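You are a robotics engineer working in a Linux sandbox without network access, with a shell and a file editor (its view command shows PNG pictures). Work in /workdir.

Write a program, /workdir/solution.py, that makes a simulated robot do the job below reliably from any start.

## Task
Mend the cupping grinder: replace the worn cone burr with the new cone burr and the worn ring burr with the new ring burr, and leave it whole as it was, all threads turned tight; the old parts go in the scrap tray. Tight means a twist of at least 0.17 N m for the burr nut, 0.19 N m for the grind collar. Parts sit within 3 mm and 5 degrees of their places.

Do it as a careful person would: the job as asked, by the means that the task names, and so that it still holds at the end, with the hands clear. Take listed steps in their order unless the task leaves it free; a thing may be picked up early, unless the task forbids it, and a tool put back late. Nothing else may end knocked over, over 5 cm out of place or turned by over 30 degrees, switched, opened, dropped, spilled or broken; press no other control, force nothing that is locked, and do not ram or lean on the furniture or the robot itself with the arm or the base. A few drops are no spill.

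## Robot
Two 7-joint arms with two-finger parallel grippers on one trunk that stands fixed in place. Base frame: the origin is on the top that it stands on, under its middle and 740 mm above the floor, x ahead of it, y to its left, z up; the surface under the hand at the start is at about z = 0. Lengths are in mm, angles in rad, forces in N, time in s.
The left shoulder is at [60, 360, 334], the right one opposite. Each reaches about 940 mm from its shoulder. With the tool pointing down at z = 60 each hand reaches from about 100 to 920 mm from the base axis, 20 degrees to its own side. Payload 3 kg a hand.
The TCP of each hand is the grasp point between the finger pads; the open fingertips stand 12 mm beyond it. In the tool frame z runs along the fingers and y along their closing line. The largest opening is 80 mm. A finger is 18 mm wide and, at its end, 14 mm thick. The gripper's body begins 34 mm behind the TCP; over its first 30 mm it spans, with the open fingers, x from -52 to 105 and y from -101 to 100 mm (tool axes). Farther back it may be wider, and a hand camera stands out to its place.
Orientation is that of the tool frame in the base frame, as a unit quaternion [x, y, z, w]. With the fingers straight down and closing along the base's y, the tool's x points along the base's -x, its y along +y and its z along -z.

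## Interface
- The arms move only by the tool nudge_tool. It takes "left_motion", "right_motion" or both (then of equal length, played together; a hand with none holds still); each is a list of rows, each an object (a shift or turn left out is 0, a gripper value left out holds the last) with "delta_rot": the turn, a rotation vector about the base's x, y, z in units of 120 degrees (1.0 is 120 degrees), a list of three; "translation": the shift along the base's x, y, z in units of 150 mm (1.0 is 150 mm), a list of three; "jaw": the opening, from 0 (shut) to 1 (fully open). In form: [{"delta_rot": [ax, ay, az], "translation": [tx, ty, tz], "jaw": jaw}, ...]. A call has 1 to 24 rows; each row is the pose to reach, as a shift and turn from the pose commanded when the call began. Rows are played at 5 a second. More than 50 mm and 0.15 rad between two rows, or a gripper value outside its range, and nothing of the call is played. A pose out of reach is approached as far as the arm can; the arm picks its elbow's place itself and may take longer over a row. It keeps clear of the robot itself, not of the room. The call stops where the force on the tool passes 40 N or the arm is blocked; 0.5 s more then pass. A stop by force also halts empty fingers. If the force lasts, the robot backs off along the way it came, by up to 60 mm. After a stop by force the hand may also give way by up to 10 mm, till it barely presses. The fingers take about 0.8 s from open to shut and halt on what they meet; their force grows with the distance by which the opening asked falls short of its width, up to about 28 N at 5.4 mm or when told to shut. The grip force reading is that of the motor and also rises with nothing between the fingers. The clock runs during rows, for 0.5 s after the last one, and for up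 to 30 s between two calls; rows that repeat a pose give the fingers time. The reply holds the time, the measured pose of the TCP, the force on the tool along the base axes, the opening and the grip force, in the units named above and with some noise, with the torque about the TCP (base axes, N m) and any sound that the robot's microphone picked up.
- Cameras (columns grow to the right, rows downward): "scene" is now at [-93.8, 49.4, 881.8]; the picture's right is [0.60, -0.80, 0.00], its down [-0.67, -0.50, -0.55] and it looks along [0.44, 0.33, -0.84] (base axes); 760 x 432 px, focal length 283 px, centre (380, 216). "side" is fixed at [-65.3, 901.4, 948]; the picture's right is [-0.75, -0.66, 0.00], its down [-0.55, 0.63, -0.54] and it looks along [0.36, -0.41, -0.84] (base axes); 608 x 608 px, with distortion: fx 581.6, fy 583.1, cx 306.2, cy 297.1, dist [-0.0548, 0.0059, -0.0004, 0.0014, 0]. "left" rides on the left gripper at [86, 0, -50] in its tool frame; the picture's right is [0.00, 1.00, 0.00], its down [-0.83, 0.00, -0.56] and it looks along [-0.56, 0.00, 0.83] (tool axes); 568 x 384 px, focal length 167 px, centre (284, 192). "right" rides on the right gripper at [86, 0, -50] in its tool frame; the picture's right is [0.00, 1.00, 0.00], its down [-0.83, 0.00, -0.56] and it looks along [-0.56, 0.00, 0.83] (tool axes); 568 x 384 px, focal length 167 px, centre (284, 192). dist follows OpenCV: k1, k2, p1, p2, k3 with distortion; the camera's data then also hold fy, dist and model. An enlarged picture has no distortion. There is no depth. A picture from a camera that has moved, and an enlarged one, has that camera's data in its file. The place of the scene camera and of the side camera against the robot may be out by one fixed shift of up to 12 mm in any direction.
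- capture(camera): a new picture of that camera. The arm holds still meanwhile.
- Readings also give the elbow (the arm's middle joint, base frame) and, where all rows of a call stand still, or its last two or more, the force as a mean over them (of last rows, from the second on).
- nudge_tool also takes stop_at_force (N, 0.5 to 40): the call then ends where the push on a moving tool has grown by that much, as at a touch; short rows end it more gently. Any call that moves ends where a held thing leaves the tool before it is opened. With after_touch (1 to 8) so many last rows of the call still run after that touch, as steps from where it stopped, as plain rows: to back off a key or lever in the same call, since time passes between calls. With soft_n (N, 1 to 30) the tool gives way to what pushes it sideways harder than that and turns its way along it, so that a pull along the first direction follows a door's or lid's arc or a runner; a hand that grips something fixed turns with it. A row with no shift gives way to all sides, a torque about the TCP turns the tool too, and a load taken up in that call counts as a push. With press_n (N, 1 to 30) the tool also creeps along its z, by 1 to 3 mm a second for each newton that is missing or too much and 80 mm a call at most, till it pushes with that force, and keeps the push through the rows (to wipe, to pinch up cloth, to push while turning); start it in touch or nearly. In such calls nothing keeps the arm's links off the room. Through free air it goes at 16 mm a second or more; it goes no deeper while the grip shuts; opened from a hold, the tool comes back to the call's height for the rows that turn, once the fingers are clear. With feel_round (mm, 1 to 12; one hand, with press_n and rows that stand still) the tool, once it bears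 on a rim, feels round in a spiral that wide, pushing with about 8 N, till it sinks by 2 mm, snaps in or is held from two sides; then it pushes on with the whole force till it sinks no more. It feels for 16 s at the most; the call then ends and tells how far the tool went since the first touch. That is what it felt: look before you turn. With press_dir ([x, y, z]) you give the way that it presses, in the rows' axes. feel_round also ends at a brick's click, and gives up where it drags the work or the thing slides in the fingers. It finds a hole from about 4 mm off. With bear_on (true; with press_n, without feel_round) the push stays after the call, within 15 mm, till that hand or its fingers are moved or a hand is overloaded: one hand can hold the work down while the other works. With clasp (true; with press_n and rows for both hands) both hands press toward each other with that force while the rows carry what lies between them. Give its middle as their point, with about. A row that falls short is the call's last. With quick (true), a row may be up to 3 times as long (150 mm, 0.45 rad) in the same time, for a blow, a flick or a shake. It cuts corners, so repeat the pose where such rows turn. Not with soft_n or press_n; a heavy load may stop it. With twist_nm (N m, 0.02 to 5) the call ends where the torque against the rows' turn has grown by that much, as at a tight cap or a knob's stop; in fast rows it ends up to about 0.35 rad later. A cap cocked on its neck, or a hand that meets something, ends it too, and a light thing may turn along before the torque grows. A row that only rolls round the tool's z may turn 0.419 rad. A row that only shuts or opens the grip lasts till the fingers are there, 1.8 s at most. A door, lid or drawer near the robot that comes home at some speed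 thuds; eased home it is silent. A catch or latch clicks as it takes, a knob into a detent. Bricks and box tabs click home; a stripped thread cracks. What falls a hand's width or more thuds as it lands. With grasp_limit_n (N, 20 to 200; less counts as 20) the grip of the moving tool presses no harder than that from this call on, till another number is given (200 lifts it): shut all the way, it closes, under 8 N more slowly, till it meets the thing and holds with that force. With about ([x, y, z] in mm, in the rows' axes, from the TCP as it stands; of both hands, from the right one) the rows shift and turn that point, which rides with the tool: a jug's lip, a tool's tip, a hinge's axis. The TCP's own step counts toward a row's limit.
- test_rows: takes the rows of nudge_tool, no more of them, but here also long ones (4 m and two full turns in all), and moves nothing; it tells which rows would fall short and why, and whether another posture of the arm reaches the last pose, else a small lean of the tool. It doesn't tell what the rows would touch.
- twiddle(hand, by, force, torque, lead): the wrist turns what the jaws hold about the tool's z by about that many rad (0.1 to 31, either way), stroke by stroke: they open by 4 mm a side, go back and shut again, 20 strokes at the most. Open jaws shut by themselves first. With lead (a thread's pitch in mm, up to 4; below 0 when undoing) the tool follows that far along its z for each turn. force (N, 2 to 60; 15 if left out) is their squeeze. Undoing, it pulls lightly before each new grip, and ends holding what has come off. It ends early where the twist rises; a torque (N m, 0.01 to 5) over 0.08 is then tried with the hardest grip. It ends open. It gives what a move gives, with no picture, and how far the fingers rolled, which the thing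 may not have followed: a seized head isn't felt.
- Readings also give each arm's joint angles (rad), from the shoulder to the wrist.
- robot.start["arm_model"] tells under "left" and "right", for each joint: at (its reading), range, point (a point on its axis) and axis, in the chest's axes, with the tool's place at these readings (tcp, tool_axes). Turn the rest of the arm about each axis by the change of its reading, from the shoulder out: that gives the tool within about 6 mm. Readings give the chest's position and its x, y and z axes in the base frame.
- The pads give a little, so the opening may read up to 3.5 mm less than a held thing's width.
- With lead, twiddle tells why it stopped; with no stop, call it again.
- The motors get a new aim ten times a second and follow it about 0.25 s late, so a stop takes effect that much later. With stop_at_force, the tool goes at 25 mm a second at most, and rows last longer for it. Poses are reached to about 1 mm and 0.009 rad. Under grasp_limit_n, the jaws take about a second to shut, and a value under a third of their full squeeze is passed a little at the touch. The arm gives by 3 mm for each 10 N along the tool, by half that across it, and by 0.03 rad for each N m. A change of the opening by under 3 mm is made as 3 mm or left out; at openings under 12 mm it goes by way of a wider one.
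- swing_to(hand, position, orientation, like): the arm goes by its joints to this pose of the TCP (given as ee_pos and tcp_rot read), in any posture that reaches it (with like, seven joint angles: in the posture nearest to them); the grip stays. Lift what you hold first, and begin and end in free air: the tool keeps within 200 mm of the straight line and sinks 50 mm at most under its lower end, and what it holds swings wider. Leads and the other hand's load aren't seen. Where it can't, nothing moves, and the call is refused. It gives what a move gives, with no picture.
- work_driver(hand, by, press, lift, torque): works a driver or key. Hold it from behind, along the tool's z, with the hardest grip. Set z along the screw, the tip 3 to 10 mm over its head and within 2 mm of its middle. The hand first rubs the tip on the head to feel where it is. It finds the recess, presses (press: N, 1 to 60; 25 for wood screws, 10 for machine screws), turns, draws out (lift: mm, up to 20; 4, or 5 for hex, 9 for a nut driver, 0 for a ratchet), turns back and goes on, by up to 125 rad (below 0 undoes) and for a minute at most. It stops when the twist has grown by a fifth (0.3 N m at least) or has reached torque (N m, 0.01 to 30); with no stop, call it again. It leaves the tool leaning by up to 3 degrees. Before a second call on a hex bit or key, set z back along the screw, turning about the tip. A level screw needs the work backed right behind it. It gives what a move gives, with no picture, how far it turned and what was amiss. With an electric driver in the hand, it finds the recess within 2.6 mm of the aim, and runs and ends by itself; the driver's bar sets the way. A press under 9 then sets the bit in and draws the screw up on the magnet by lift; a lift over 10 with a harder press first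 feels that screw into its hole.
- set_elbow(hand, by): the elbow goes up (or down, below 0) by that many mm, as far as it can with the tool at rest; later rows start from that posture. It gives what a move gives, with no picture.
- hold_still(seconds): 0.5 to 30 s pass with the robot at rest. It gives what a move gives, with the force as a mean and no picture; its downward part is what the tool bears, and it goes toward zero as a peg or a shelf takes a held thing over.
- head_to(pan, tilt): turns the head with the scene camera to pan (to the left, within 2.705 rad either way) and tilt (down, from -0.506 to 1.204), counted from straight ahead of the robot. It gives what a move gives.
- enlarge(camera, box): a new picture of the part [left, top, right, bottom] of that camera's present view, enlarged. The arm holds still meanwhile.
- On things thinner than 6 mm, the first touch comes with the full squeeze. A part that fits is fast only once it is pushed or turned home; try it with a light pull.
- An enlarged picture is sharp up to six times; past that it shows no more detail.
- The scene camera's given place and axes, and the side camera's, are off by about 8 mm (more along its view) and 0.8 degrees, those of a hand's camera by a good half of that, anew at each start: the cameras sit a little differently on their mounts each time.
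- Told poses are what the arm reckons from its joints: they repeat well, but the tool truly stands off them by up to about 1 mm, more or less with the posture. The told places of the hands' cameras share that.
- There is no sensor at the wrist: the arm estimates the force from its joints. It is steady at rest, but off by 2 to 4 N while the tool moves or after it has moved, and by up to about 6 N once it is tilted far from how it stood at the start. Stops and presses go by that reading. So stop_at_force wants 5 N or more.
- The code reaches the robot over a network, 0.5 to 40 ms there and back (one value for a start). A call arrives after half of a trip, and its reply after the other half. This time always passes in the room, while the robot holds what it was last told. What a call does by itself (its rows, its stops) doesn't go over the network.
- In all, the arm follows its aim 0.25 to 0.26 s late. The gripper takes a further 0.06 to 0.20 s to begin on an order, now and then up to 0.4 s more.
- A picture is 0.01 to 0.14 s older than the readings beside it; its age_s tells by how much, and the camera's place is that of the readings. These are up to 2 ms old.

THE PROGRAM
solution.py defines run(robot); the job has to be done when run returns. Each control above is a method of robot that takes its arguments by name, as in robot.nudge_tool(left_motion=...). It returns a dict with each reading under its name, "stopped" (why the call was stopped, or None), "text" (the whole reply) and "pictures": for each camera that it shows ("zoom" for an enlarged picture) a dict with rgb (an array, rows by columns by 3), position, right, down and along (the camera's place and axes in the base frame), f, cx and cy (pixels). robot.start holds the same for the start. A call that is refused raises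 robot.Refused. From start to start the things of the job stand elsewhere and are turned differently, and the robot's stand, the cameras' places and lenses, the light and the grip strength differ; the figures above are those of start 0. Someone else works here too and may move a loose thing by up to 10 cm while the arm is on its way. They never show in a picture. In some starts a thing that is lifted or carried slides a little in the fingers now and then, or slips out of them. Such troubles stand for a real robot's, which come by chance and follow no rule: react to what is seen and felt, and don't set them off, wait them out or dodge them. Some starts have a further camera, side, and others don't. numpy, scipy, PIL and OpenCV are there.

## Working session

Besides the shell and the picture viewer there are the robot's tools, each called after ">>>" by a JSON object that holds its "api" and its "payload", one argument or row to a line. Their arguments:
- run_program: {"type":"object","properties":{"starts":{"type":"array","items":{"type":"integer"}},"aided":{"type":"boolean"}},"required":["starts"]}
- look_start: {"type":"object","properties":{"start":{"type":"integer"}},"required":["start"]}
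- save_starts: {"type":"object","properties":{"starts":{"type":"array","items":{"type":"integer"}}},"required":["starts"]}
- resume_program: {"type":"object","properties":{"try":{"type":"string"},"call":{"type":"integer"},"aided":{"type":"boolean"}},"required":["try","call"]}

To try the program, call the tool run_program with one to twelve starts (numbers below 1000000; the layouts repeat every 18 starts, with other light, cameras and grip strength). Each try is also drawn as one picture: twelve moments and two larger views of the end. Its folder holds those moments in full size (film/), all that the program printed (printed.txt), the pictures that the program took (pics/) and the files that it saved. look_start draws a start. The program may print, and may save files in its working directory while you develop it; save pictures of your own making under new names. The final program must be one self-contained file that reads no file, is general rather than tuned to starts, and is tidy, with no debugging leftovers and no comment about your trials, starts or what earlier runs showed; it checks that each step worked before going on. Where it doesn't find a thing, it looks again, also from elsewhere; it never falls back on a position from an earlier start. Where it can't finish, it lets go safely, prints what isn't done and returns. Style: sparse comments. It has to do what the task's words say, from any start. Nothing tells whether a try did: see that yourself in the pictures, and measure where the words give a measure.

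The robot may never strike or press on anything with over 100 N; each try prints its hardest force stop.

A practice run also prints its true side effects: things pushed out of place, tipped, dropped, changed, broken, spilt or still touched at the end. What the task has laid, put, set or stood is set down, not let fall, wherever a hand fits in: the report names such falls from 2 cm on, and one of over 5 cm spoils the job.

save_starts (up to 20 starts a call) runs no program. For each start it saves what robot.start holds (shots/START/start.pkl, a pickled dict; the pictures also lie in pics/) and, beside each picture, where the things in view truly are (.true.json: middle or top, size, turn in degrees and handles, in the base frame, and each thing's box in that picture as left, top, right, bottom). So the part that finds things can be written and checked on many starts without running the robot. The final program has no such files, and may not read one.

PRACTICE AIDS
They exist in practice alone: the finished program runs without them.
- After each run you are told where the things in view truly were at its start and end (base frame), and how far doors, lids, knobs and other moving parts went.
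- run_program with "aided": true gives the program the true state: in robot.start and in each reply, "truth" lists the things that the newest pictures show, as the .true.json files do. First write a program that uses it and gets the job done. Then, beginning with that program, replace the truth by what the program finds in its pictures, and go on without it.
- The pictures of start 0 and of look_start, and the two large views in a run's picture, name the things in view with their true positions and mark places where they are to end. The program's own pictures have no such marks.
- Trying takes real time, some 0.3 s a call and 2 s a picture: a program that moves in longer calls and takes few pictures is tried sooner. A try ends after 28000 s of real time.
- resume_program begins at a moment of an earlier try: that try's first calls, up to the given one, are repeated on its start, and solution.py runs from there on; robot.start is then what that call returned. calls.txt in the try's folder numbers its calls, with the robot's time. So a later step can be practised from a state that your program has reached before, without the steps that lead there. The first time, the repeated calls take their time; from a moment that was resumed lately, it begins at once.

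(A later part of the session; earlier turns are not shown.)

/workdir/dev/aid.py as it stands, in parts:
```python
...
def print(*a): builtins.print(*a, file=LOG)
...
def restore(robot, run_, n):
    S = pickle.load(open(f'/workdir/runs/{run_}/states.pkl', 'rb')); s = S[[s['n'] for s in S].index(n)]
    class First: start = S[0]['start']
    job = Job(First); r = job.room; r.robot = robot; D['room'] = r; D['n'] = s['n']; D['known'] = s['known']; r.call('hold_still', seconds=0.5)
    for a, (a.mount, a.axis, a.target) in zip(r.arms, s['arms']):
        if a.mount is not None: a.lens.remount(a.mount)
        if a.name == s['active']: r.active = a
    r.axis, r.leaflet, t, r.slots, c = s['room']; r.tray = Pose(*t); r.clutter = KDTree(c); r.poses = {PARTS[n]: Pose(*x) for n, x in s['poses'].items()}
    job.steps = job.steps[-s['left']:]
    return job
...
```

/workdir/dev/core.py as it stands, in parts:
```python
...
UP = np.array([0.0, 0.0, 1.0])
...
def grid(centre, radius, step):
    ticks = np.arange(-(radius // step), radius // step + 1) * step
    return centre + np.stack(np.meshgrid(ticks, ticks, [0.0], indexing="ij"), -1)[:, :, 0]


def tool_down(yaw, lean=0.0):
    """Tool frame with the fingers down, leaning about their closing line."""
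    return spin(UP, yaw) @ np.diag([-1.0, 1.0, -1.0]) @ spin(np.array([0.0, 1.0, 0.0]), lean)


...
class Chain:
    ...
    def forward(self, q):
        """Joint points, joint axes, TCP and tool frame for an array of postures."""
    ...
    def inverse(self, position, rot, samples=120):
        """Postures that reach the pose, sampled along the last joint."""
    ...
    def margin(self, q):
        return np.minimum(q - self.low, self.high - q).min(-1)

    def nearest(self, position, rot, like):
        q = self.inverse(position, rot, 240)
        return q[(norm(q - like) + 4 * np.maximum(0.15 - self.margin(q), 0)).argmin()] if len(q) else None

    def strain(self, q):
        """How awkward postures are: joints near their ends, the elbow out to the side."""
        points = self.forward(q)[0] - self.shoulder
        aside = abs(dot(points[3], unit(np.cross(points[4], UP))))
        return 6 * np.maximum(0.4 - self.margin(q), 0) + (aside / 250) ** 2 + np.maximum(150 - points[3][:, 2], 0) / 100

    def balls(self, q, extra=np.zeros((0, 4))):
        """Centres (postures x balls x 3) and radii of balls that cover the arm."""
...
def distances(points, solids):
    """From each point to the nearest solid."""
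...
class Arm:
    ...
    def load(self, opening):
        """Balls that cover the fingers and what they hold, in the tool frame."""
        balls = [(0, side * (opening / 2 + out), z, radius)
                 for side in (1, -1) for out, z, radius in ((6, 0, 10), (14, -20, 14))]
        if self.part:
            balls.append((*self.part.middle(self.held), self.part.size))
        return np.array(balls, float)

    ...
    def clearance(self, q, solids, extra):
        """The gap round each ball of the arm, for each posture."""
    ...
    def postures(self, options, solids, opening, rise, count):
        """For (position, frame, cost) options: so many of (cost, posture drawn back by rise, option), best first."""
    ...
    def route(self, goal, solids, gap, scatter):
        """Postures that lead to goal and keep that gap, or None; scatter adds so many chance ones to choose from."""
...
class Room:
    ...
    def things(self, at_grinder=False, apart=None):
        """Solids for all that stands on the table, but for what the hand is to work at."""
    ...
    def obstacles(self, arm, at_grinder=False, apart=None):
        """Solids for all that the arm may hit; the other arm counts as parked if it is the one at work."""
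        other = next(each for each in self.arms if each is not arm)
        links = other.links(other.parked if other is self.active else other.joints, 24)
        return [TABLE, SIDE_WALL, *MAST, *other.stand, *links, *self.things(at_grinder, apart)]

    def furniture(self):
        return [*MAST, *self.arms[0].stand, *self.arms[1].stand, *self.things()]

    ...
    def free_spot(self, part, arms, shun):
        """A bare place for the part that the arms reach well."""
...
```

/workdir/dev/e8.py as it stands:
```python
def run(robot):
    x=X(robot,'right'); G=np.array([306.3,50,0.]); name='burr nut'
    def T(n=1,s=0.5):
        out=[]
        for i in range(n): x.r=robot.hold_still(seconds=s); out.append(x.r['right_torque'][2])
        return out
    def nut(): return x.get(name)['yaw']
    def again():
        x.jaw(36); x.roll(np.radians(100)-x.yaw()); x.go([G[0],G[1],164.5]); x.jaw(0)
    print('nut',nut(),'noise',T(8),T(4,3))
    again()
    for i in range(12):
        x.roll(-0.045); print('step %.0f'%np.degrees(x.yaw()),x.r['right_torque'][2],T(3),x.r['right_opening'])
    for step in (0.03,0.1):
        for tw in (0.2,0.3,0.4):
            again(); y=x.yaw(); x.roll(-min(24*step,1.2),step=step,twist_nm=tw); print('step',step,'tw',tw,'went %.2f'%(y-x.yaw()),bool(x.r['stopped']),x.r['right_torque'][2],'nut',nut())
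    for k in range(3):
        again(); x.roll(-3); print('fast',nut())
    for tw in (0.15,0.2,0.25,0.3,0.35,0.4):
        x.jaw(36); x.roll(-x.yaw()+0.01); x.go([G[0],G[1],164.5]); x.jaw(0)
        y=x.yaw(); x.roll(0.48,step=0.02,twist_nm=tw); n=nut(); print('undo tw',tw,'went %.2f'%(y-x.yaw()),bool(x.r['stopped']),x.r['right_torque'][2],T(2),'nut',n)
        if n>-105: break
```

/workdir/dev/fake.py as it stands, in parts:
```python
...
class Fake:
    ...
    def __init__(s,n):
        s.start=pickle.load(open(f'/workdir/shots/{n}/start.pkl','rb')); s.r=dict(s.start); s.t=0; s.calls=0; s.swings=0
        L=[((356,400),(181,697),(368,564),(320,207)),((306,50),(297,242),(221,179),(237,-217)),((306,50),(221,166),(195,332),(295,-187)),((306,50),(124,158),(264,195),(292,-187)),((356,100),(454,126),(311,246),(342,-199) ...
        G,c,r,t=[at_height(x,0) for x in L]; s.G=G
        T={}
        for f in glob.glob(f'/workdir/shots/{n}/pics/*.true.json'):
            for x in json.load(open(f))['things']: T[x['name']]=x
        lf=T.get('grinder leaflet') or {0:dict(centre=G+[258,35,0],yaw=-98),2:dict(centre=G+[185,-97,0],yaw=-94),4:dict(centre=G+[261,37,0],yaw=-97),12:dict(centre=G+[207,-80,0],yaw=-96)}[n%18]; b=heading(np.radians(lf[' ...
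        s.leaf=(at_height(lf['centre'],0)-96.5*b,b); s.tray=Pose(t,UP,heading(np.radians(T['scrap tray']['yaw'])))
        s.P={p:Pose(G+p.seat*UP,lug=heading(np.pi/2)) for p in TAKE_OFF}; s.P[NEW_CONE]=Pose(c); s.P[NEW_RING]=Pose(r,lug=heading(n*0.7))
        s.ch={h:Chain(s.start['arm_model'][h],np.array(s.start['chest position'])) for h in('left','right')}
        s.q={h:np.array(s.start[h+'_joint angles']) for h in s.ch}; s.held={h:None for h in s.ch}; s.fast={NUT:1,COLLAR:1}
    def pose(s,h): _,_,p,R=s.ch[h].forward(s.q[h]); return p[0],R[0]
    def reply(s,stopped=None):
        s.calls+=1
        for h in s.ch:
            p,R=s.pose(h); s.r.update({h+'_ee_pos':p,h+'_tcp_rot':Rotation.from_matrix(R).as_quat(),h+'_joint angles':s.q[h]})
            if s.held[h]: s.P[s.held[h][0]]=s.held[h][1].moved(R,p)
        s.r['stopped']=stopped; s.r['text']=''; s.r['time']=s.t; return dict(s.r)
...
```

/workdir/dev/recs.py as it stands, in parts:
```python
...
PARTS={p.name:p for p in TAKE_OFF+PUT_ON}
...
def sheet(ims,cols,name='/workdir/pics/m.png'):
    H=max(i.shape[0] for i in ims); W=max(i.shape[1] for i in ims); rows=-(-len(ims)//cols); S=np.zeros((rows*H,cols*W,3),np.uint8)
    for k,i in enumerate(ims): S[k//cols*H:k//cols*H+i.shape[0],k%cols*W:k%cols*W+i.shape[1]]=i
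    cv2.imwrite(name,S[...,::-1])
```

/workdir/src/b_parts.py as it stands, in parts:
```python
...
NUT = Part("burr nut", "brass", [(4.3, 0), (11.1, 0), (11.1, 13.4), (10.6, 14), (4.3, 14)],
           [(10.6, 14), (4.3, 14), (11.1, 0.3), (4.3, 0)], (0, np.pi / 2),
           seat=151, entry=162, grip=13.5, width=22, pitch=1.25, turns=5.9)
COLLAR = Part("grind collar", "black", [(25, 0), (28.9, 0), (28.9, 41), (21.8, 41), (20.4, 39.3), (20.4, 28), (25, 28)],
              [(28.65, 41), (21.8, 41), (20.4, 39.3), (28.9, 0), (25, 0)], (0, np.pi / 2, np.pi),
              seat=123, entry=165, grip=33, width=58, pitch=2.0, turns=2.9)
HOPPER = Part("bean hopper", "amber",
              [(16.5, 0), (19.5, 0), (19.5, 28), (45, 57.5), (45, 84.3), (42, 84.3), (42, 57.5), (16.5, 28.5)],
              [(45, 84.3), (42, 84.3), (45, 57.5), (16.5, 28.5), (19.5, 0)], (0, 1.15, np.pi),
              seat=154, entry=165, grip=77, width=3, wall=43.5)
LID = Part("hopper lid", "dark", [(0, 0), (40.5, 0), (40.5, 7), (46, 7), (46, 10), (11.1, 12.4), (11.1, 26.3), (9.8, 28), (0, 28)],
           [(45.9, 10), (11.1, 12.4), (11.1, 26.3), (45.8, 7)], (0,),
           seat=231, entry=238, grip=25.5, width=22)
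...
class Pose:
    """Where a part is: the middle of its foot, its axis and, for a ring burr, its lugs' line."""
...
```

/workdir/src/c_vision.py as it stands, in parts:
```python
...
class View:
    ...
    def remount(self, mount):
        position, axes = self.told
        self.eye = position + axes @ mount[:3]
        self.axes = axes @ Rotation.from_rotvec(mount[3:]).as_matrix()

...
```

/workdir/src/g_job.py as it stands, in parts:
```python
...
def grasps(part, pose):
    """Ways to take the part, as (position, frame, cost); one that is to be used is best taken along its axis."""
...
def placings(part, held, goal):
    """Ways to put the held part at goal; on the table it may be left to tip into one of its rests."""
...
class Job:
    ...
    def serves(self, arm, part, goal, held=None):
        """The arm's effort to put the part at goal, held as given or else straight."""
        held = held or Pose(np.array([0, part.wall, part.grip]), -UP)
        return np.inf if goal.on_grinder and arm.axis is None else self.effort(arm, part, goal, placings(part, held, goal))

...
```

View /workdir/pics/m.png

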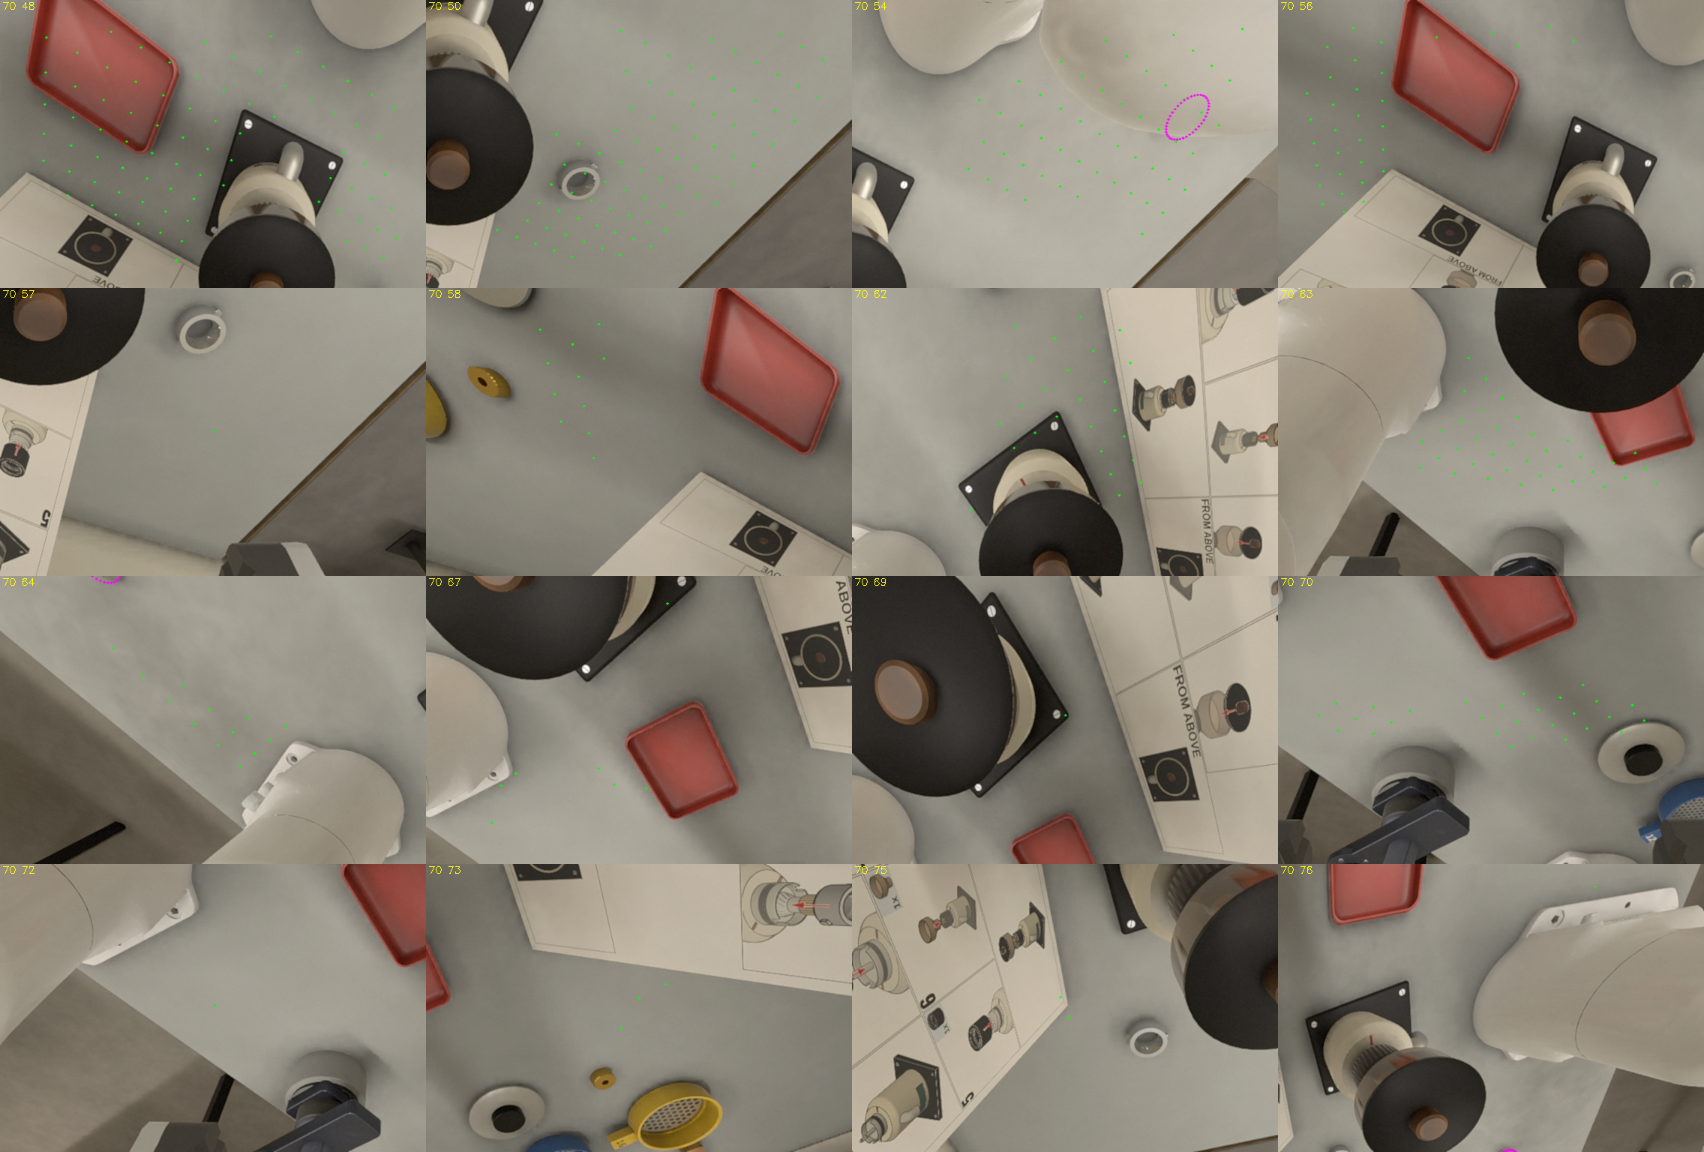

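```bash
cd /workdir && cat > dev/off.py <<'P'
from recs import *
def offline(run_,k):
    S=pickle.load(open(f'/workdir/runs/{run_}/states.pkl','rb')); s=S[k]
    class First: start=S[0]['start']
    job=Job(First); r=job.room
    for a,(a.mount,a.axis,a.target) in zip(r.arms,s['arms']):
        if a.mount is not None: a.lens.remount(a.mount)
        if a.name==s['active']: r.active=a
        put(a,a.parked)
    r.axis,r.leaflet,t,r.slots,c=s['room']; r.tray=Pose(*t); r.clutter=KDTree(c); r.poses={PARTS[n]:Pose(*x) for n,x in s['poses'].items()}
    job.steps=job.steps[-s['left']:]; return job
def put(a,q):
    _,_,p,R=a.chain.forward(q); a.room.readings.update({a.name+'_joint angles':q,a.name+'_ee_pos':p[0],a.name+'_tcp_rot':Rotation.from_matrix(R[0]).as_quat()}); a.target=p[0],R[0]
def topmap(job,marks=()):
    r=job.room; im=np.full((700,1200,3),255,np.uint8); P=lambda p:(int(r.axis[1]+600-p[1]),int(650-p[0]))
    for p in r.clutter.data: cv2.circle(im,P(p),3,(190,190,190),-1)
    g=grid(r.axis,600,6).reshape(-1,3); g=g[distances(g+12*UP,r.furniture())<1]
    for p in g: cv2.circle(im,P(p),3,(60,60,60),-1)
    for p,c,t in marks: cv2.circle(im,P(p),4,c,-1); cv2.putText(im,t,P(p),0,.4,c)
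    return cv2.resize(im,None,fx=.7,fy=.7,interpolation=cv2.INTER_AREA)
P
cat > dev/t_room.py <<'P'
from off import *
import time
ims=[]
for run_,k,part,who in (('026_start70',1,HOPPER,1),('026_start70',2,COLLAR,1),('026_start67',4,NUT,1),('026_start54',1,HOPPER,1)):
    job=offline(run_,k); r=job.room; arm=r.arms[who]; r.active=arm
    put(arm,arm.postures(grasps(part,r.poses[part]),r.obstacles(arm,True,part),30,50,1)[0][1]); del r.poses[part]
    marks=[];sh=[]
    for i in range(14):
        s=r.free_spot(part,[arm],sh); sh.append(s); t=time.time(); e=job.serves(arm,part,Pose(s)); marks.append((s,(255,0,0) if e>3.5 else (0,160,0),f'{i}:{e:.1f}')); print(run_,s,round(e,1),round(time.time()-t,1))
    ims.append(topmap(job,marks))
sheet(ims,2)
P
cd dev; python3 t_room.py
```

```text
026_start70 [344.78 -29.69   0.  ] 0.7 0.1
026_start70 [224.78  -9.69   0.  ] 0.7 0.2
026_start70 [444.78  -9.69   0.  ] 0.7 0.1
026_start70 [344.78 230.31   0.  ] 0.7 0.1
026_start70 [344.78 130.31   0.  ] 0.7 0.1
026_start70 [164.78  50.31   0.  ] 0.7 0.2
026_start70 [344.78  50.31   0.  ] 0.7 0.1
026_start70 [264.78 250.31   0.  ] 0.7 0.2
026_start70 [164.78 250.31   0.  ] 0.6 0.2
026_start70 [284.78  30.31   0.  ] 0.7 0.1
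026_start70 [144.78  -9.69   0.  ] 1.2 0.2
026_start70 [224.78  50.31   0.  ] 0.7 0.1
026_start70 [284.78 -29.69   0.  ] 0.7 0.1
026_start70 [404.78  30.31   0.  ] 0.7 0.1
026_start70 [344.78 -29.69   0.  ] 0.4 0.0
026_start70 [224.78  -9.69   0.  ] 0.7 0.4
026_start70 [444.78  -9.69   0.  ] 0.3 0.0
026_start70 [344.78 230.31   0.  ] 0.4 0.1
026_start70 [344.78 130.31   0.  ] 0.4 0.0
026_start70 [164.78  50.31   0.  ] 0.6 0.3
026_start70 [344.78  50.31   0.  ] 0.4 0.0
026_start70 [264.78 250.31   0.  ] inf 0.5
026_start70 [284.78  30.31   0.  ] 0.3 0.0
026_start70 [144.78  -9.69   0.  ] 4.5 0.5
026_start70 [224.78  50.31   0.  ] 0.3 0.0
026_start70 [284.78 -29.69   0.  ] 0.5 0.4
026_start70 [404.78  30.31   0.  ] 4.1 0.4
026_start70 [384.78 190.31   0.  ] 0.8 0.3
026_start67 [316.28 290.05   0.  ] 5.1 0.5
026_start67 [156.28 -49.95   0.  ] 7.6 0.8
026_start67 [ 356.28 -229.95    0.  ] 4.3 0.6
026_start67 [156.28 150.05   0.  ] 4.9 0.5
026_start67 [ 296.28 -169.95    0.  ] 4.3 0.5
026_start67 [396.28 310.05   0.  ] 6.0 0.4
026_start67 [316.28 150.05   0.  ] inf 0.7
026_start67 [ 436.28 -229.95    0.  ] 3.8 0.3
026_start67 [ 196.28 -109.95    0.  ] 4.0 0.4
026_start67 [216.28 -49.95   0.  ] 5.8 0.6
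026_start67 [136.28  10.05   0.  ] inf 0.8
026_start67 [136.28  90.05   0.  ] 9.6 0.8
026_start67 [236.28 310.05   0.  ] 7.3 0.7
026_start67 [ 316.28 -309.95    0.  ] 3.6 0.4
026_start54 [214.92  40.12   0.  ] 0.4 0.0
026_start54 [354.92  40.12   0.  ] 0.3 0.0
026_start54 [194.92 160.12   0.  ] 0.3 0.0
026_start54 [434.92 260.12   0.  ] 0.2 0.0
026_start54 [474.92 180.12   0.  ] 0.2 0.0
026_start54 [134.92 100.12   0.  ] 0.4 0.0
026_start54 [214.92 320.12   0.  ] 0.2 0.0
026_start54 [414.92 120.12   0.  ] 0.3 0.0
026_start54 [254.92 100.12   0.  ] 0.3 0.0
026_start54 [434.92  20.12   0.  ] 0.3 0.0
026_start54 [294.92 300.12   0.  ] 0.2 0.0
026_start54 [374.92 300.12   0.  ] 0.4 0.0
026_start54 [194.92 240.12   0.  ] 0.2 0.0
026_start54 [414.92 200.12   0.  ] 0.2 0.0
```

```bash
cd /workdir && head -c 600 runs/026_start70/calls.txt; grep -E "^  #(15[0-9]|10[5-9]|11[0-9]|12[0-2]) " runs/026_start70/log.txt | cut -c1-220; cat > dev/t_room2.py <<'P'
from off import *
import time
job=offline('026_start70',2); r=job.room; arm=r.arms[1]; r.active=arm; part=COLLAR
print(arm.chain.low,arm.chain.high,arm.parked)
q=arm.chain.nearest(np.array([305,350,223.]),tool_down(2.4),np.array([-2.41,-1.13,-1.66,0.82,-1.19,1.80,-0.81])); put(arm,q); print(q)
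del r.poses[part]; arm.part=part; arm.held=Pose(np.array([0,0,33.]),-UP); arm.width=58; r.readings['right_opening']=58
s=Pose(r.free_spot(part,[arm],[]))
for c,g,o in arm.postures(placings(part,arm.held,s),r.obstacles(arm),65,50,4):
    print(round(c,2),g)
    for gap,sc in ((20,0),(10,20),(4,60)):
        t=time.time(); p=arm.route(g,r.obstacles(arm),gap,sc); print('  ',gap,None if p is None else len(p),round(time.time()-t,1))
    print(arm.clearance(np.array([q,g]),r.obstacles(arm),arm.load(58)).round())
    break
P
cd dev; python3 t_room2.py
```

```text
1 2.3 s swing_to
2 5.2 s swing_to
3 8.2 s swing_to
4 10.4 s swing_to
5 13.2 s swing_to
6 14.3 s head_to
7 14.3 s capture
8 14.3 s enlarge
9 18.2 s swing_to
10 20.5 s swing_to
11 20.5 s enlarge
12 21.9 s swing_to
13 21.9 s enlarge
14 25.6 s swing_to
15 25.6 s enlarge
16 27.1 s swing_to
17 27.1 s enlarge
18 33.3 s swing_to
19 33.3 s enlarge
20 34.7 s swing_to
21 34.7 s enlarge
22 37.6 s swing_to
23 40.6 s swing_to
24 45.1 s swing_to
25 47.6 s swing_to
26 50.0 s swing_to
27 52.9 s swing_to
28 55.3 s swing_to
29 55.3 s enlarge
30 58.7 s swing_to
31 60.4 s swing_to
32 60.4 s enlarge
33 61.8 s swing  #106 t=247 r swing e=[0.1 0.0 -0.6] dq=0.04 p=[193.7 16.9 519.4] yaw=1.32 tilt=0.00 F=[2.8 -3.8 1.0] Tz=0.13 o=3.2 g=22 m=0.15  
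  #107 t=250 r swing e=[-0.1 -0.1 -0.3] dq=0.02 p=[207.3 240.0 126.2] yaw=1.31 tilt=0.00 F=[3.0 -2.3 1.9] Tz=0.09 o=3.2 g=22 m=0.37  
  #109 t=251 r n1 d=[-0.3 -0.3 -24.3] rz=0.00 p=[207.1 240.0 117.0] yaw=1.31 tilt=0.00 F=[3.5 -4.5 3.1] Tz=0.05 o=3.2 g=22 m=0.38  right hand out of reach, approached as far as the arm can: row 1 (row 1: the arm would me
  #110 t=252 r n1 d=[0.0 -0.2 -14.8] rz=0.00 p=[207.2 239.9 117.0] yaw=1.31 tilt=0.00 F=[3.5 -4.6 3.3] Tz=0.03 o=3.2 g=22 m=0.38  right hand out of reach, approached as far as the arm can: row 1 (row 1: the arm would mee
  #111 t=283 r n5 d=[0.0 0.0 50.0] rz=0.00 p=[207.1 239.5 167.5] yaw=1.31 tilt=0.00 F=[2.7 -3.3 3.6] Tz=0.04 o=3.2 g=22 m=0.33  
  #112 t=316 r swing e=[0.0 -0.3 -0.4] dq=0.02 p=[184.1 233.6 126.8] yaw=3.14 tilt=0.00 F=[0.1 -2.8 1.3] Tz=0.04 o=3.2 g=22 m=0.36  
  #114 t=318 r n1 d=[0.9 -0.3 -25.1] rz=0.00 p=[184.6 233.2 102.1] yaw=-3.14 tilt=0.00 F=[1.3 -2.8 2.6] Tz=-0.04 o=3.2 g=22 m=0.39  
  #115 t=320 r n6 d=[0.0 0.0 -21.0] rz=0.00 stop_=7 p=[184.4 233.8 80.5] yaw=-3.14 tilt=0.00 F=[2.4 -2.1 1.6] Tz=-0.06 o=3.2 g=22 m=0.41  
  #116 t=321 r n6 d=[0.0 0.0 -12.0] rz=0.00 stop_=7 p=[184.2 234.0 76.2] yaw=-3.14 tilt=0.00 F=[2.7 -2.8 1.9] Tz=0.00 o=3.2 g=22 m=0.41 TOUCH 
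  #117 t=322 r n2 d=[0.0 0.0 0.0] rz=0.00 jaw=21 p=[185.2 233.7 76.2] yaw=-3.14 tilt=0.00 F=[2.5 -3.0 1.1] Tz=0.01 o=21.4 g=0 m=0.41  
  #118 t=324 r n4 d=[-0.1 -0.0 50.0] rz=0.00 p=[184.7 233.3 126.0] yaw=-3.14 tilt=0.00 F=[2.6 -2.9 3.2] Tz=0.00 o=21.4 g=0 m=0.36  
  #120 t=328 r swing e=[-0.1 -0.2 0.3] dq=0.06 p=[190.2 17.8 520.3] yaw=3.14 tilt=0.01 F=[2.2 -2.6 3.4] Tz=0.05 o=21.4 g=0 m=0.14  
  #121 t=331 r swing e=[-0.6 0.0 -0.2] dq=0.01 p=[304.2 350.3 205.8] yaw=-3.14 tilt=0.00 F=[1.2 -2.1 2.3] Tz=-0.02 o=21.4 g=0 m=0.47  
  #150 t=379 r n4 d=[0.0 0.0 4.0] rz=0.00 p=[305.8 349.8 166.2] yaw=-1.46 tilt=0.00 F=[1.2 -3.3 2.3] Tz=-0.07 o=58.9 g=22 m=0.32  
  #151 t=380 r n5 d=[0.0 0.0 56.5] rz=0.00 p=[304.2 349.8 223.0] yaw=-1.46 tilt=0.00 F=[1.6 -2.8 1.6] Tz=-0.01 o=58.9 g=22 m=0.32  
  #153 t=412 r n5 d=[0.0 0.0 50.0] rz=0.00 p=[305.4 349.4 272.8] yaw=-1.46 tilt=0.00 F=[1.3 -2.6 1.8] Tz=-0.08 o=58.9 g=22 m=0.34  
  #154 t=443 r n5 d=[0.0 0.0 50.0] rz=0.00 p=[304.6 349.5 280.4] yaw=-1.46 tilt=0.00 F=[2.1 -4.1 1.4] Tz=-0.02 o=58.9 g=22 m=0.35  right hand out of reach, approached as far as the arm can: row 2 (row 2: the arm would me
  #155 t=451 l swing e=[-0.3 0.3 -0.3] dq=0.08 p=[-140.8 798.1 485.6] yaw=1.20 tilt=0.00 F=[0.0 0.4 1.0] Tz=0.07 o=80.0 g=0 m=0.95  
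  #156 t=456 r swing e=[0.2 -0.1 -0.2] dq=0.02 p=[382.1 315.7 507.8] yaw=-2.27 tilt=0.56 F=[2.0 -4.5 0.4] Tz=-0.28 o=58.9 g=22 m=0.06  
  #156 REFUSED r [382.1 315.7 507.8]->[189.8 18.2 520.0] q=[-2.81 -1.25 -1.21 1.06 -1.18 1.54 -2.41]->[-2.79 -1.63 -0.52 1.90 -1.15 2.57 -2.38] grind collar
  #157 t=457 r swing e=[0.1 -0.2 -0.5] dq=0.01 p=[205.6 195.1 510.5] yaw=-1.81 tilt=0.34 F=[1.5 -2.8 1.4] Tz=-0.18 o=58.9 g=22 m=0.06  
  #158 t=459 r swing e=[0.2 -0.4 -0.3] dq=0.02 p=[190.0 17.8 519.7] yaw=-1.47 tilt=0.00 F=[2.1 -3.2 1.7] Tz=-0.04 o=58.9 g=22 m=0.08  
  #159 t=461 r swing e=[-0.2 -0.2 -0.3] dq=0.09 p=[-38.6 -291.8 759.1] yaw=-1.08 tilt=0.68 F=[2.4 -2.2 1.2] Tz=-0.28 o=58.9 g=22 m=0.42  
[-2.86 -1.73 -2.86  0.1  -2.86 -0.58 -3.65] [2.86 1.73 2.86 3.04 2.86 3.12 2.08] [-2.   -0.55  0.    2.25  0.    1.44 -0.8 ]
[-2.58 -1.28 -1.73  1.14 -1.24  1.55 -0.73]
0.7 [ 0.44  0.22  0.37  2.6  -0.24  0.34 -0.8 ]
   20 None 0.6
   10 None 1.6
   4 None 2.5
[[276. 212. 264. 270. 291. 240. 239. 207. 190. 192. 155.  97.  53. 113.  90. 103. 129.  93. 107.  89.  88.  79.  72.  69.  61.  63.  55.  62.  55. 120. 137.  55. 120.  59.  73. 100.  51.  68.  51.
   68.  10.]
 [210. 276. 278. 281. 284. 219. 327. 276. 262. 234. 192. 189. 182. 208. 171.  53.  57.  74.  82.  99. 108. 114. 136. 114. 149. 114. 149. 102. 112. 126. 158. 187.  74. 115. 134. 153.  73.  89.  73.
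   82.  35.]]
```

```bash
cd /workdir && grep -E "^  #(4[4-9]|50) " runs/026_start63/log.txt | cut -c1-170; grep leaflet runs/026_start63/log.txt; cat > dev/t_room3.py <<'P'
from off import *
job=offline('026_start63',0); r=job.room; arm=r.arms[0]; r.active=arm; del r.poses[LID]
q=arm.chain.inverse(np.array([356.8,159.7,45.]),tool_down(0.78)); m=arm.chain.margin(q)
q=q[abs(m-0.29)<0.04]
c,rad=arm.chain.balls(q)
for k in range(0,len(q),2):
    g=distances(c[k],r.things())-rad; i=g.argmin(); print(q[k],round(arm.chain.strain(q[k:k+1])[0],2),i,g[i].round(),c[k,i].round(), arm.chain.forward(q[k])[0][[3,4,6],0].round().tolist())
P
cd dev; python3 t_room3.py; ls ../runs/026_start63/film
```

```text
  #45 t=64 l n2 d=[0.0 0.0 0.0] rz=0.00 jaw=36 p=[356.7 -0.7 306.7] yaw=-0.00 tilt=0.00 F=[0.6 1.5 0.4] Tz=-0.14 o=36.3 g=0 m=0.66  
  #46 t=65 l n1 d=[0.2 0.1 -28.0] rz=-0.00 p=[356.9 -0.1 278.0] yaw=-0.00 tilt=0.00 F=[0.7 1.6 1.6] Tz=0.01 o=36.3 g=0 m=0.62  
  #47 t=67 l n6 d=[0.0 0.0 -22.0] rz=0.00 stop_=7 p=[356.2 -0.4 256.3] yaw=-0.00 tilt=0.00 F=[-0.1 0.8 2.4] Tz=-0.21 o=36.3 g=0 m=0.59  
  #48 t=68 l n2 d=[0.0 0.0 0.0] rz=0.00 jaw=0 p=[356.2 -0.4 256.4] yaw=-0.00 tilt=0.00 F=[0.0 0.5 2.8] Tz=-0.22 o=21.1 g=33 m=0.59  
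  #49 t=69 l n3 d=[0.0 0.0 32.0] rz=0.00 p=[356.3 -1.1 288.5] yaw=-0.00 tilt=0.00 F=[0.3 0.3 -0.3] Tz=-0.12 o=21.1 g=33 m=0.63  
  V38 leaflet ('[590.8 -63.2 0.0]', -88) [579.0 -66.0 133.0] yaw=-85 tilt=0
[-1.39 -0.43  2.24  2.71  1.17  0.37  0.54] 0.64 29 42.0 [291.  94. 111.] [[91.0, 172.0, 599.0], [271.0, 139.0, 252.0], [357.0, 160.0, 145.0]]
[-1.57 -0.35  2.4   2.74  1.02  0.27  0.63] 0.68 29 42.0 [291.  94. 111.] [[116.0, 195.0, 610.0], [270.0, 147.0, 252.0], [357.0, 160.0, 145.0]]
[-1.74 -0.3   2.54  2.75  0.88  0.22  0.73] 0.76 29 42.0 [291.  94. 111.] [[133.0, 212.0, 616.0], [269.0, 155.0, 252.0], [357.0, 160.0, 145.0]]
[ 1.75  0.43 -0.9   2.71  1.17  0.37  0.54] 0.64 29 42.0 [291.  94. 111.] [[91.0, 172.0, 599.0], [271.0, 139.0, 252.0], [357.0, 160.0, 145.0]]
[ 1.57  0.35 -0.74  2.74  1.02  0.27  0.63] 0.68 29 42.0 [291.  94. 111.] [[116.0, 195.0, 610.0], [270.0, 147.0, 252.0], [357.0, 160.0, 145.0]]
[ 1.4   0.3  -0.6   2.75  0.88  0.22  0.73] 0.76 29 42.0 [291.  94. 111.] [[133.0, 212.0, 616.0], [269.0, 155.0, 252.0], [357.0, 160.0, 145.0]]
[ 1.25  0.27 -0.47  2.77  0.75  0.18  0.83] 0.84 29 42.0 [291.  94. 111.] [[145.0, 226.0, 619.0], [269.0, 164.0, 252.0], [357.0, 160.0, 145.0]]
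00_0s.png
01_27s.png
02_55s.png
03_90s.png
04_129s.png
05_160s.png
06_228s.png
07_286s.png
08_398s.png
09_546s.png
10_607s.png
11_702s.png
```

```bash
cd /workdir; ls; wc -l src/*.py; cat src/a_head.py src/b_parts.py
```

```text
__pycache__
dev
old
pics
runs
shots
solution.py
src
start0
   94 src/a_head.py
  127 src/b_parts.py
  288 src/c_vision.py
  114 src/d_kin.py
  251 src/e_arm.py
  152 src/f_room.py
  512 src/g_job.py
 1538 total
"""Replace both burrs of the cupping grinder.

The grinder is taken apart from the top, the worn burrs go to the scrap tray and the
parts are fitted in the order of the leaflet. All parts are round, so each is found
by matching its outline in the pictures. Lengths are in mm, angles in rad.
"""
import copy
from contextlib import suppress
from dataclasses import dataclass, field
from itertools import islice, product
from operator import itemgetter

import cv2
import numpy as np
from scipy.ndimage import gaussian_filter1d
from scipy.optimize import least_squares
from scipy.sparse.csgraph import dijkstra
from scipy.spatial import KDTree
from scipy.spatial.transform import Rotation

TURN = 2 * np.pi
UP = np.array([0.0, 0.0, 1.0])


class Trouble(Exception):
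    """A step did not work."""


class OutOfReach(Trouble):
    """The arm cannot get there."""


# ---------------------------------------------------------------- geometry

def norm(v):
    return np.linalg.norm(v, axis=-1)


def unit(v):
    return v / np.maximum(norm(v), 1e-12)[..., None]


def dot(a, b):
    return (a * b).sum(-1)


def wrap(angle, period=TURN):
    return (angle + period / 2) % period - period / 2


def spin(axis, angle):
    return Rotation.from_rotvec(np.asarray(angle, float)[..., None] * axis).as_matrix()


def turn_of(rot):
    return Rotation.from_matrix(rot).as_rotvec()


def swivel(u, v):
    """The smallest rotation that takes direction u to v."""
    return Rotation.align_vectors(v, u)[0].as_matrix()


def angle_between(u, v):
    return np.arccos(np.clip(dot(u, v), -1, 1))


def angle_about(w, u, v):
    return np.arctan2(dot(np.cross(u, v), w), dot(u, v) - dot(u, w) * dot(v, w))


def heading(angle):
    angle = np.asarray(angle, float)
    return np.stack([np.cos(angle), np.sin(angle), 0 * angle], -1)


def at_height(point, z):
    return np.array([point[0], point[1], z], float)


def grid(centre, radius, step):
    ticks = np.arange(-(radius // step), radius // step + 1) * step
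    return centre + np.stack(np.meshgrid(ticks, ticks, [0.0], indexing="ij"), -1)[:, :, 0]


def tool_down(yaw, lean=0.0):
    """Tool frame with the fingers down, leaning about their closing line."""
    return spin(UP, yaw) @ np.diag([-1.0, 1.0, -1.0]) @ spin(np.array([0.0, 1.0, 0.0]), lean)


def yaw_of(rot):
    return np.arctan2(-rot[0, 1], rot[1, 1])


# ---------------------------------------------------------------- parts

# Least and most brightness, and red over blue, against the camera's usual colour.
TINTS = {"steel": (0.33, 9, 0, 1.45), "rust": (0, 1.1, 1.25, 2.6), "brass": (0.25, 9, 1.7, 9),
         "black": (0, 0.42, 0, 1.45), "dark": (0, 0.65, 0, 2.2), "amber": (0.22, 1.2, 1.05, 2.2)}


@dataclass(eq=False)
class Part:
    name: str
    colour: str
    profile: list       # section through the part as (radius, height), anticlockwise
    rims: list          # circles that show as edges, the plainest first
    rests: tuple        # tilts at which it lies still
    seat: float         # height of its foot on the finished grinder
    entry: float        # height of its foot where it meets what it fits onto
    grip: float         # height of the TCP over its foot
    width: float        # between the fingers
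    wall: float = 0.0   # radius of the wall to pinch, if too wide for the jaws
    pitch: float = 0.0
    turns: float = 0.0  # from the thread's start to its seat, at the least
    lugs: bool = False

    def __post_init__(self):
        self.section = np.array(self.profile, float)
        self.radius, self.height = self.section.max(0)
        self.face, self.sole = self.rims[0][1], self.section[1, 0]
        self.size = np.hypot(self.radius, self.height / 2)
        self.worn = self.colour == "rust"
        self.body = np.zeros((int(self.height * 10) + 12, int(self.radius * 10) + 12), np.uint8)
        cv2.fillPoly(self.body, [np.round(self.section * 10 + [0, 5]).astype(np.int32)], 1)
        self.body = cv2.erode(self.body, np.ones((5, 5), np.uint8))

    def contains(self, points):
        row = np.clip(points[..., 2] * 10 + 5.5, 0, self.body.shape[0] - 1).astype(int)
        col = np.clip(norm(points[..., :2]) * 10 + 0.5, 0, self.body.shape[1] - 1).astype(int)
        return self.body[row, col] > 0

    def extent(self, tilt):
        """How far it reaches from its foot along a line at that angle to its axis."""
        return (self.section @ [abs(np.sin(tilt)), np.cos(tilt)]).max()

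    def middle(self, pose):
        return pose.foot + pose.axis * self.height / 2

    def under(self, pose):
        """The point of the floor that it rests on, under its middle."""
        return at_height(self.middle(pose), pose.foot[2] - self.extent(np.pi - pose.tilt))

    def set_on(self, pose, place):
        return pose.shifted(place - self.under(pose))

    def resting(self, place, tilts):
        """The poses in which it may lie at place."""
        return [self.set_on(Pose(np.zeros(3), UP * np.cos(tilt) + way * np.sin(tilt), np.cross(UP, way)), place)
                for tilt in tilts for way in heading(np.arange(32 if np.sin(tilt) > 0.01 else 1) * TURN / 32)]

    def hold(self, pose):
        """The point of its axis that the pads take it at, its width there and the wall's radius if that is pinched."""
        height = min(self.grip, self.height - 3)
        if pose.tilt > 2.4:
            return pose.foot + (self.height - height) * pose.axis, 2 * self.sole, 0.0
        return pose.foot + height * pose.axis, self.width, self.wall


def cone_burr(name, colour):
    return Part(name, colour, [(4.3, 0), (14.4, 0), (14.4, 1.5), (9, 10.7), (9, 22), (4.3, 22)],
                [(9, 22), (4.3, 22), (14.4, 1.5), (9, 10.7), (4.3, 0)], (0, 1.83, np.pi),
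                seat=129, entry=162, grip=24.5, width=18)


def ring_burr(name, colour):
    return Part(name, colour, [(16, 0), (22, 0), (22, 22), (16.9, 22), (13, 12)],
                [(22, 22), (16.9, 22), (22, 0.3), (16, 0)], (0, np.pi / 2, np.pi),
                seat=129, entry=165, grip=24.5, width=43.6, lugs=True)


NEW_CONE, WORN_CONE = cone_burr("new cone burr", "steel"), cone_burr("worn cone burr", "rust")
NEW_RING, WORN_RING = ring_burr("new ring burr", "steel"), ring_burr("worn ring burr", "rust")
NUT = Part("burr nut", "brass", [(4.3, 0), (11.1, 0), (11.1, 13.4), (10.6, 14), (4.3, 14)],
           [(10.6, 14), (4.3, 14), (11.1, 0.3), (4.3, 0)], (0, np.pi / 2),
           seat=151, entry=162, grip=13.5, width=22, pitch=1.25, turns=5.9)
COLLAR = Part("grind collar", "black", [(25, 0), (28.9, 0), (28.9, 41), (21.8, 41), (20.4, 39.3), (20.4, 28), (25, 28)],
              [(28.65, 41), (21.8, 41), (20.4, 39.3), (28.9, 0), (25, 0)], (0, np.pi / 2, np.pi),
              seat=123, entry=165, grip=33, width=58, pitch=2.0, turns=2.9)
HOPPER = Part("bean hopper", "amber",
              [(16.5, 0), (19.5, 0), (19.5, 28), (45, 57.5), (45, 84.3), (42, 84.3), (42, 57.5), (16.5, 28.5)],
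              [(45, 84.3), (42, 84.3), (45, 57.5), (16.5, 28.5), (19.5, 0)], (0, 1.15, np.pi),
              seat=154, entry=165, grip=77, width=3, wall=43.5)
LID = Part("hopper lid", "dark", [(0, 0), (40.5, 0), (40.5, 7), (46, 7), (46, 10), (11.1, 12.4), (11.1, 26.3), (9.8, 28), (0, 28)],
           [(45.9, 10), (11.1, 12.4), (11.1, 26.3), (45.8, 7)], (0,),
           seat=231, entry=238, grip=25.5, width=22)

TAKE_OFF = (LID, HOPPER, COLLAR, WORN_RING, NUT, WORN_CONE)
PUT_ON = (NEW_CONE, NUT, NEW_RING, COLLAR, HOPPER, LID)
LUG_EDGES = np.array([[(25.1, 3.75, 9.5), (25.1, -3.75, 9.5)]]
                     + [[(25.1, side, 9.5), end] for side in (3.75, -3.75) for end in ((21.9, side, 9.5), (25.1, side, 3.5))])
TRAY_SIZE, TRAY_FLOOR, TRAY_RIM = np.array([124.0, 94.0]), 4.0, 22.0
LEAFLET_WIDTH, LEAFLET_HEIGHT, LEAFLET_LEAN = 420.0, 297.0, 0.47


@dataclass
class Pose:
    """Where a part is: the middle of its foot, its axis and, for a ring burr, its lugs' line."""
    foot: np.ndarray
    axis: np.ndarray = field(default_factory=UP.copy)
    lug: np.ndarray = field(default_factory=lambda: heading(0.0))

    def moved(self, rot, shift):
        return Pose(rot @ self.foot + shift, rot @ self.axis, rot @ self.lug)

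    def shifted(self, shift):
        return Pose(self.foot + shift, self.axis, self.lug)

    @property
    def frame(self):
        side = np.cross(self.axis, self.lug)
        side = unit(side if norm(side) > 0.1 else np.cross(self.axis, UP))
        return np.column_stack([np.cross(side, self.axis), side, self.axis])

    @property
    def tilt(self):
        return angle_between(self.axis, UP)

    @property
    def on_grinder(self):
        return self.foot[2] > 100
```

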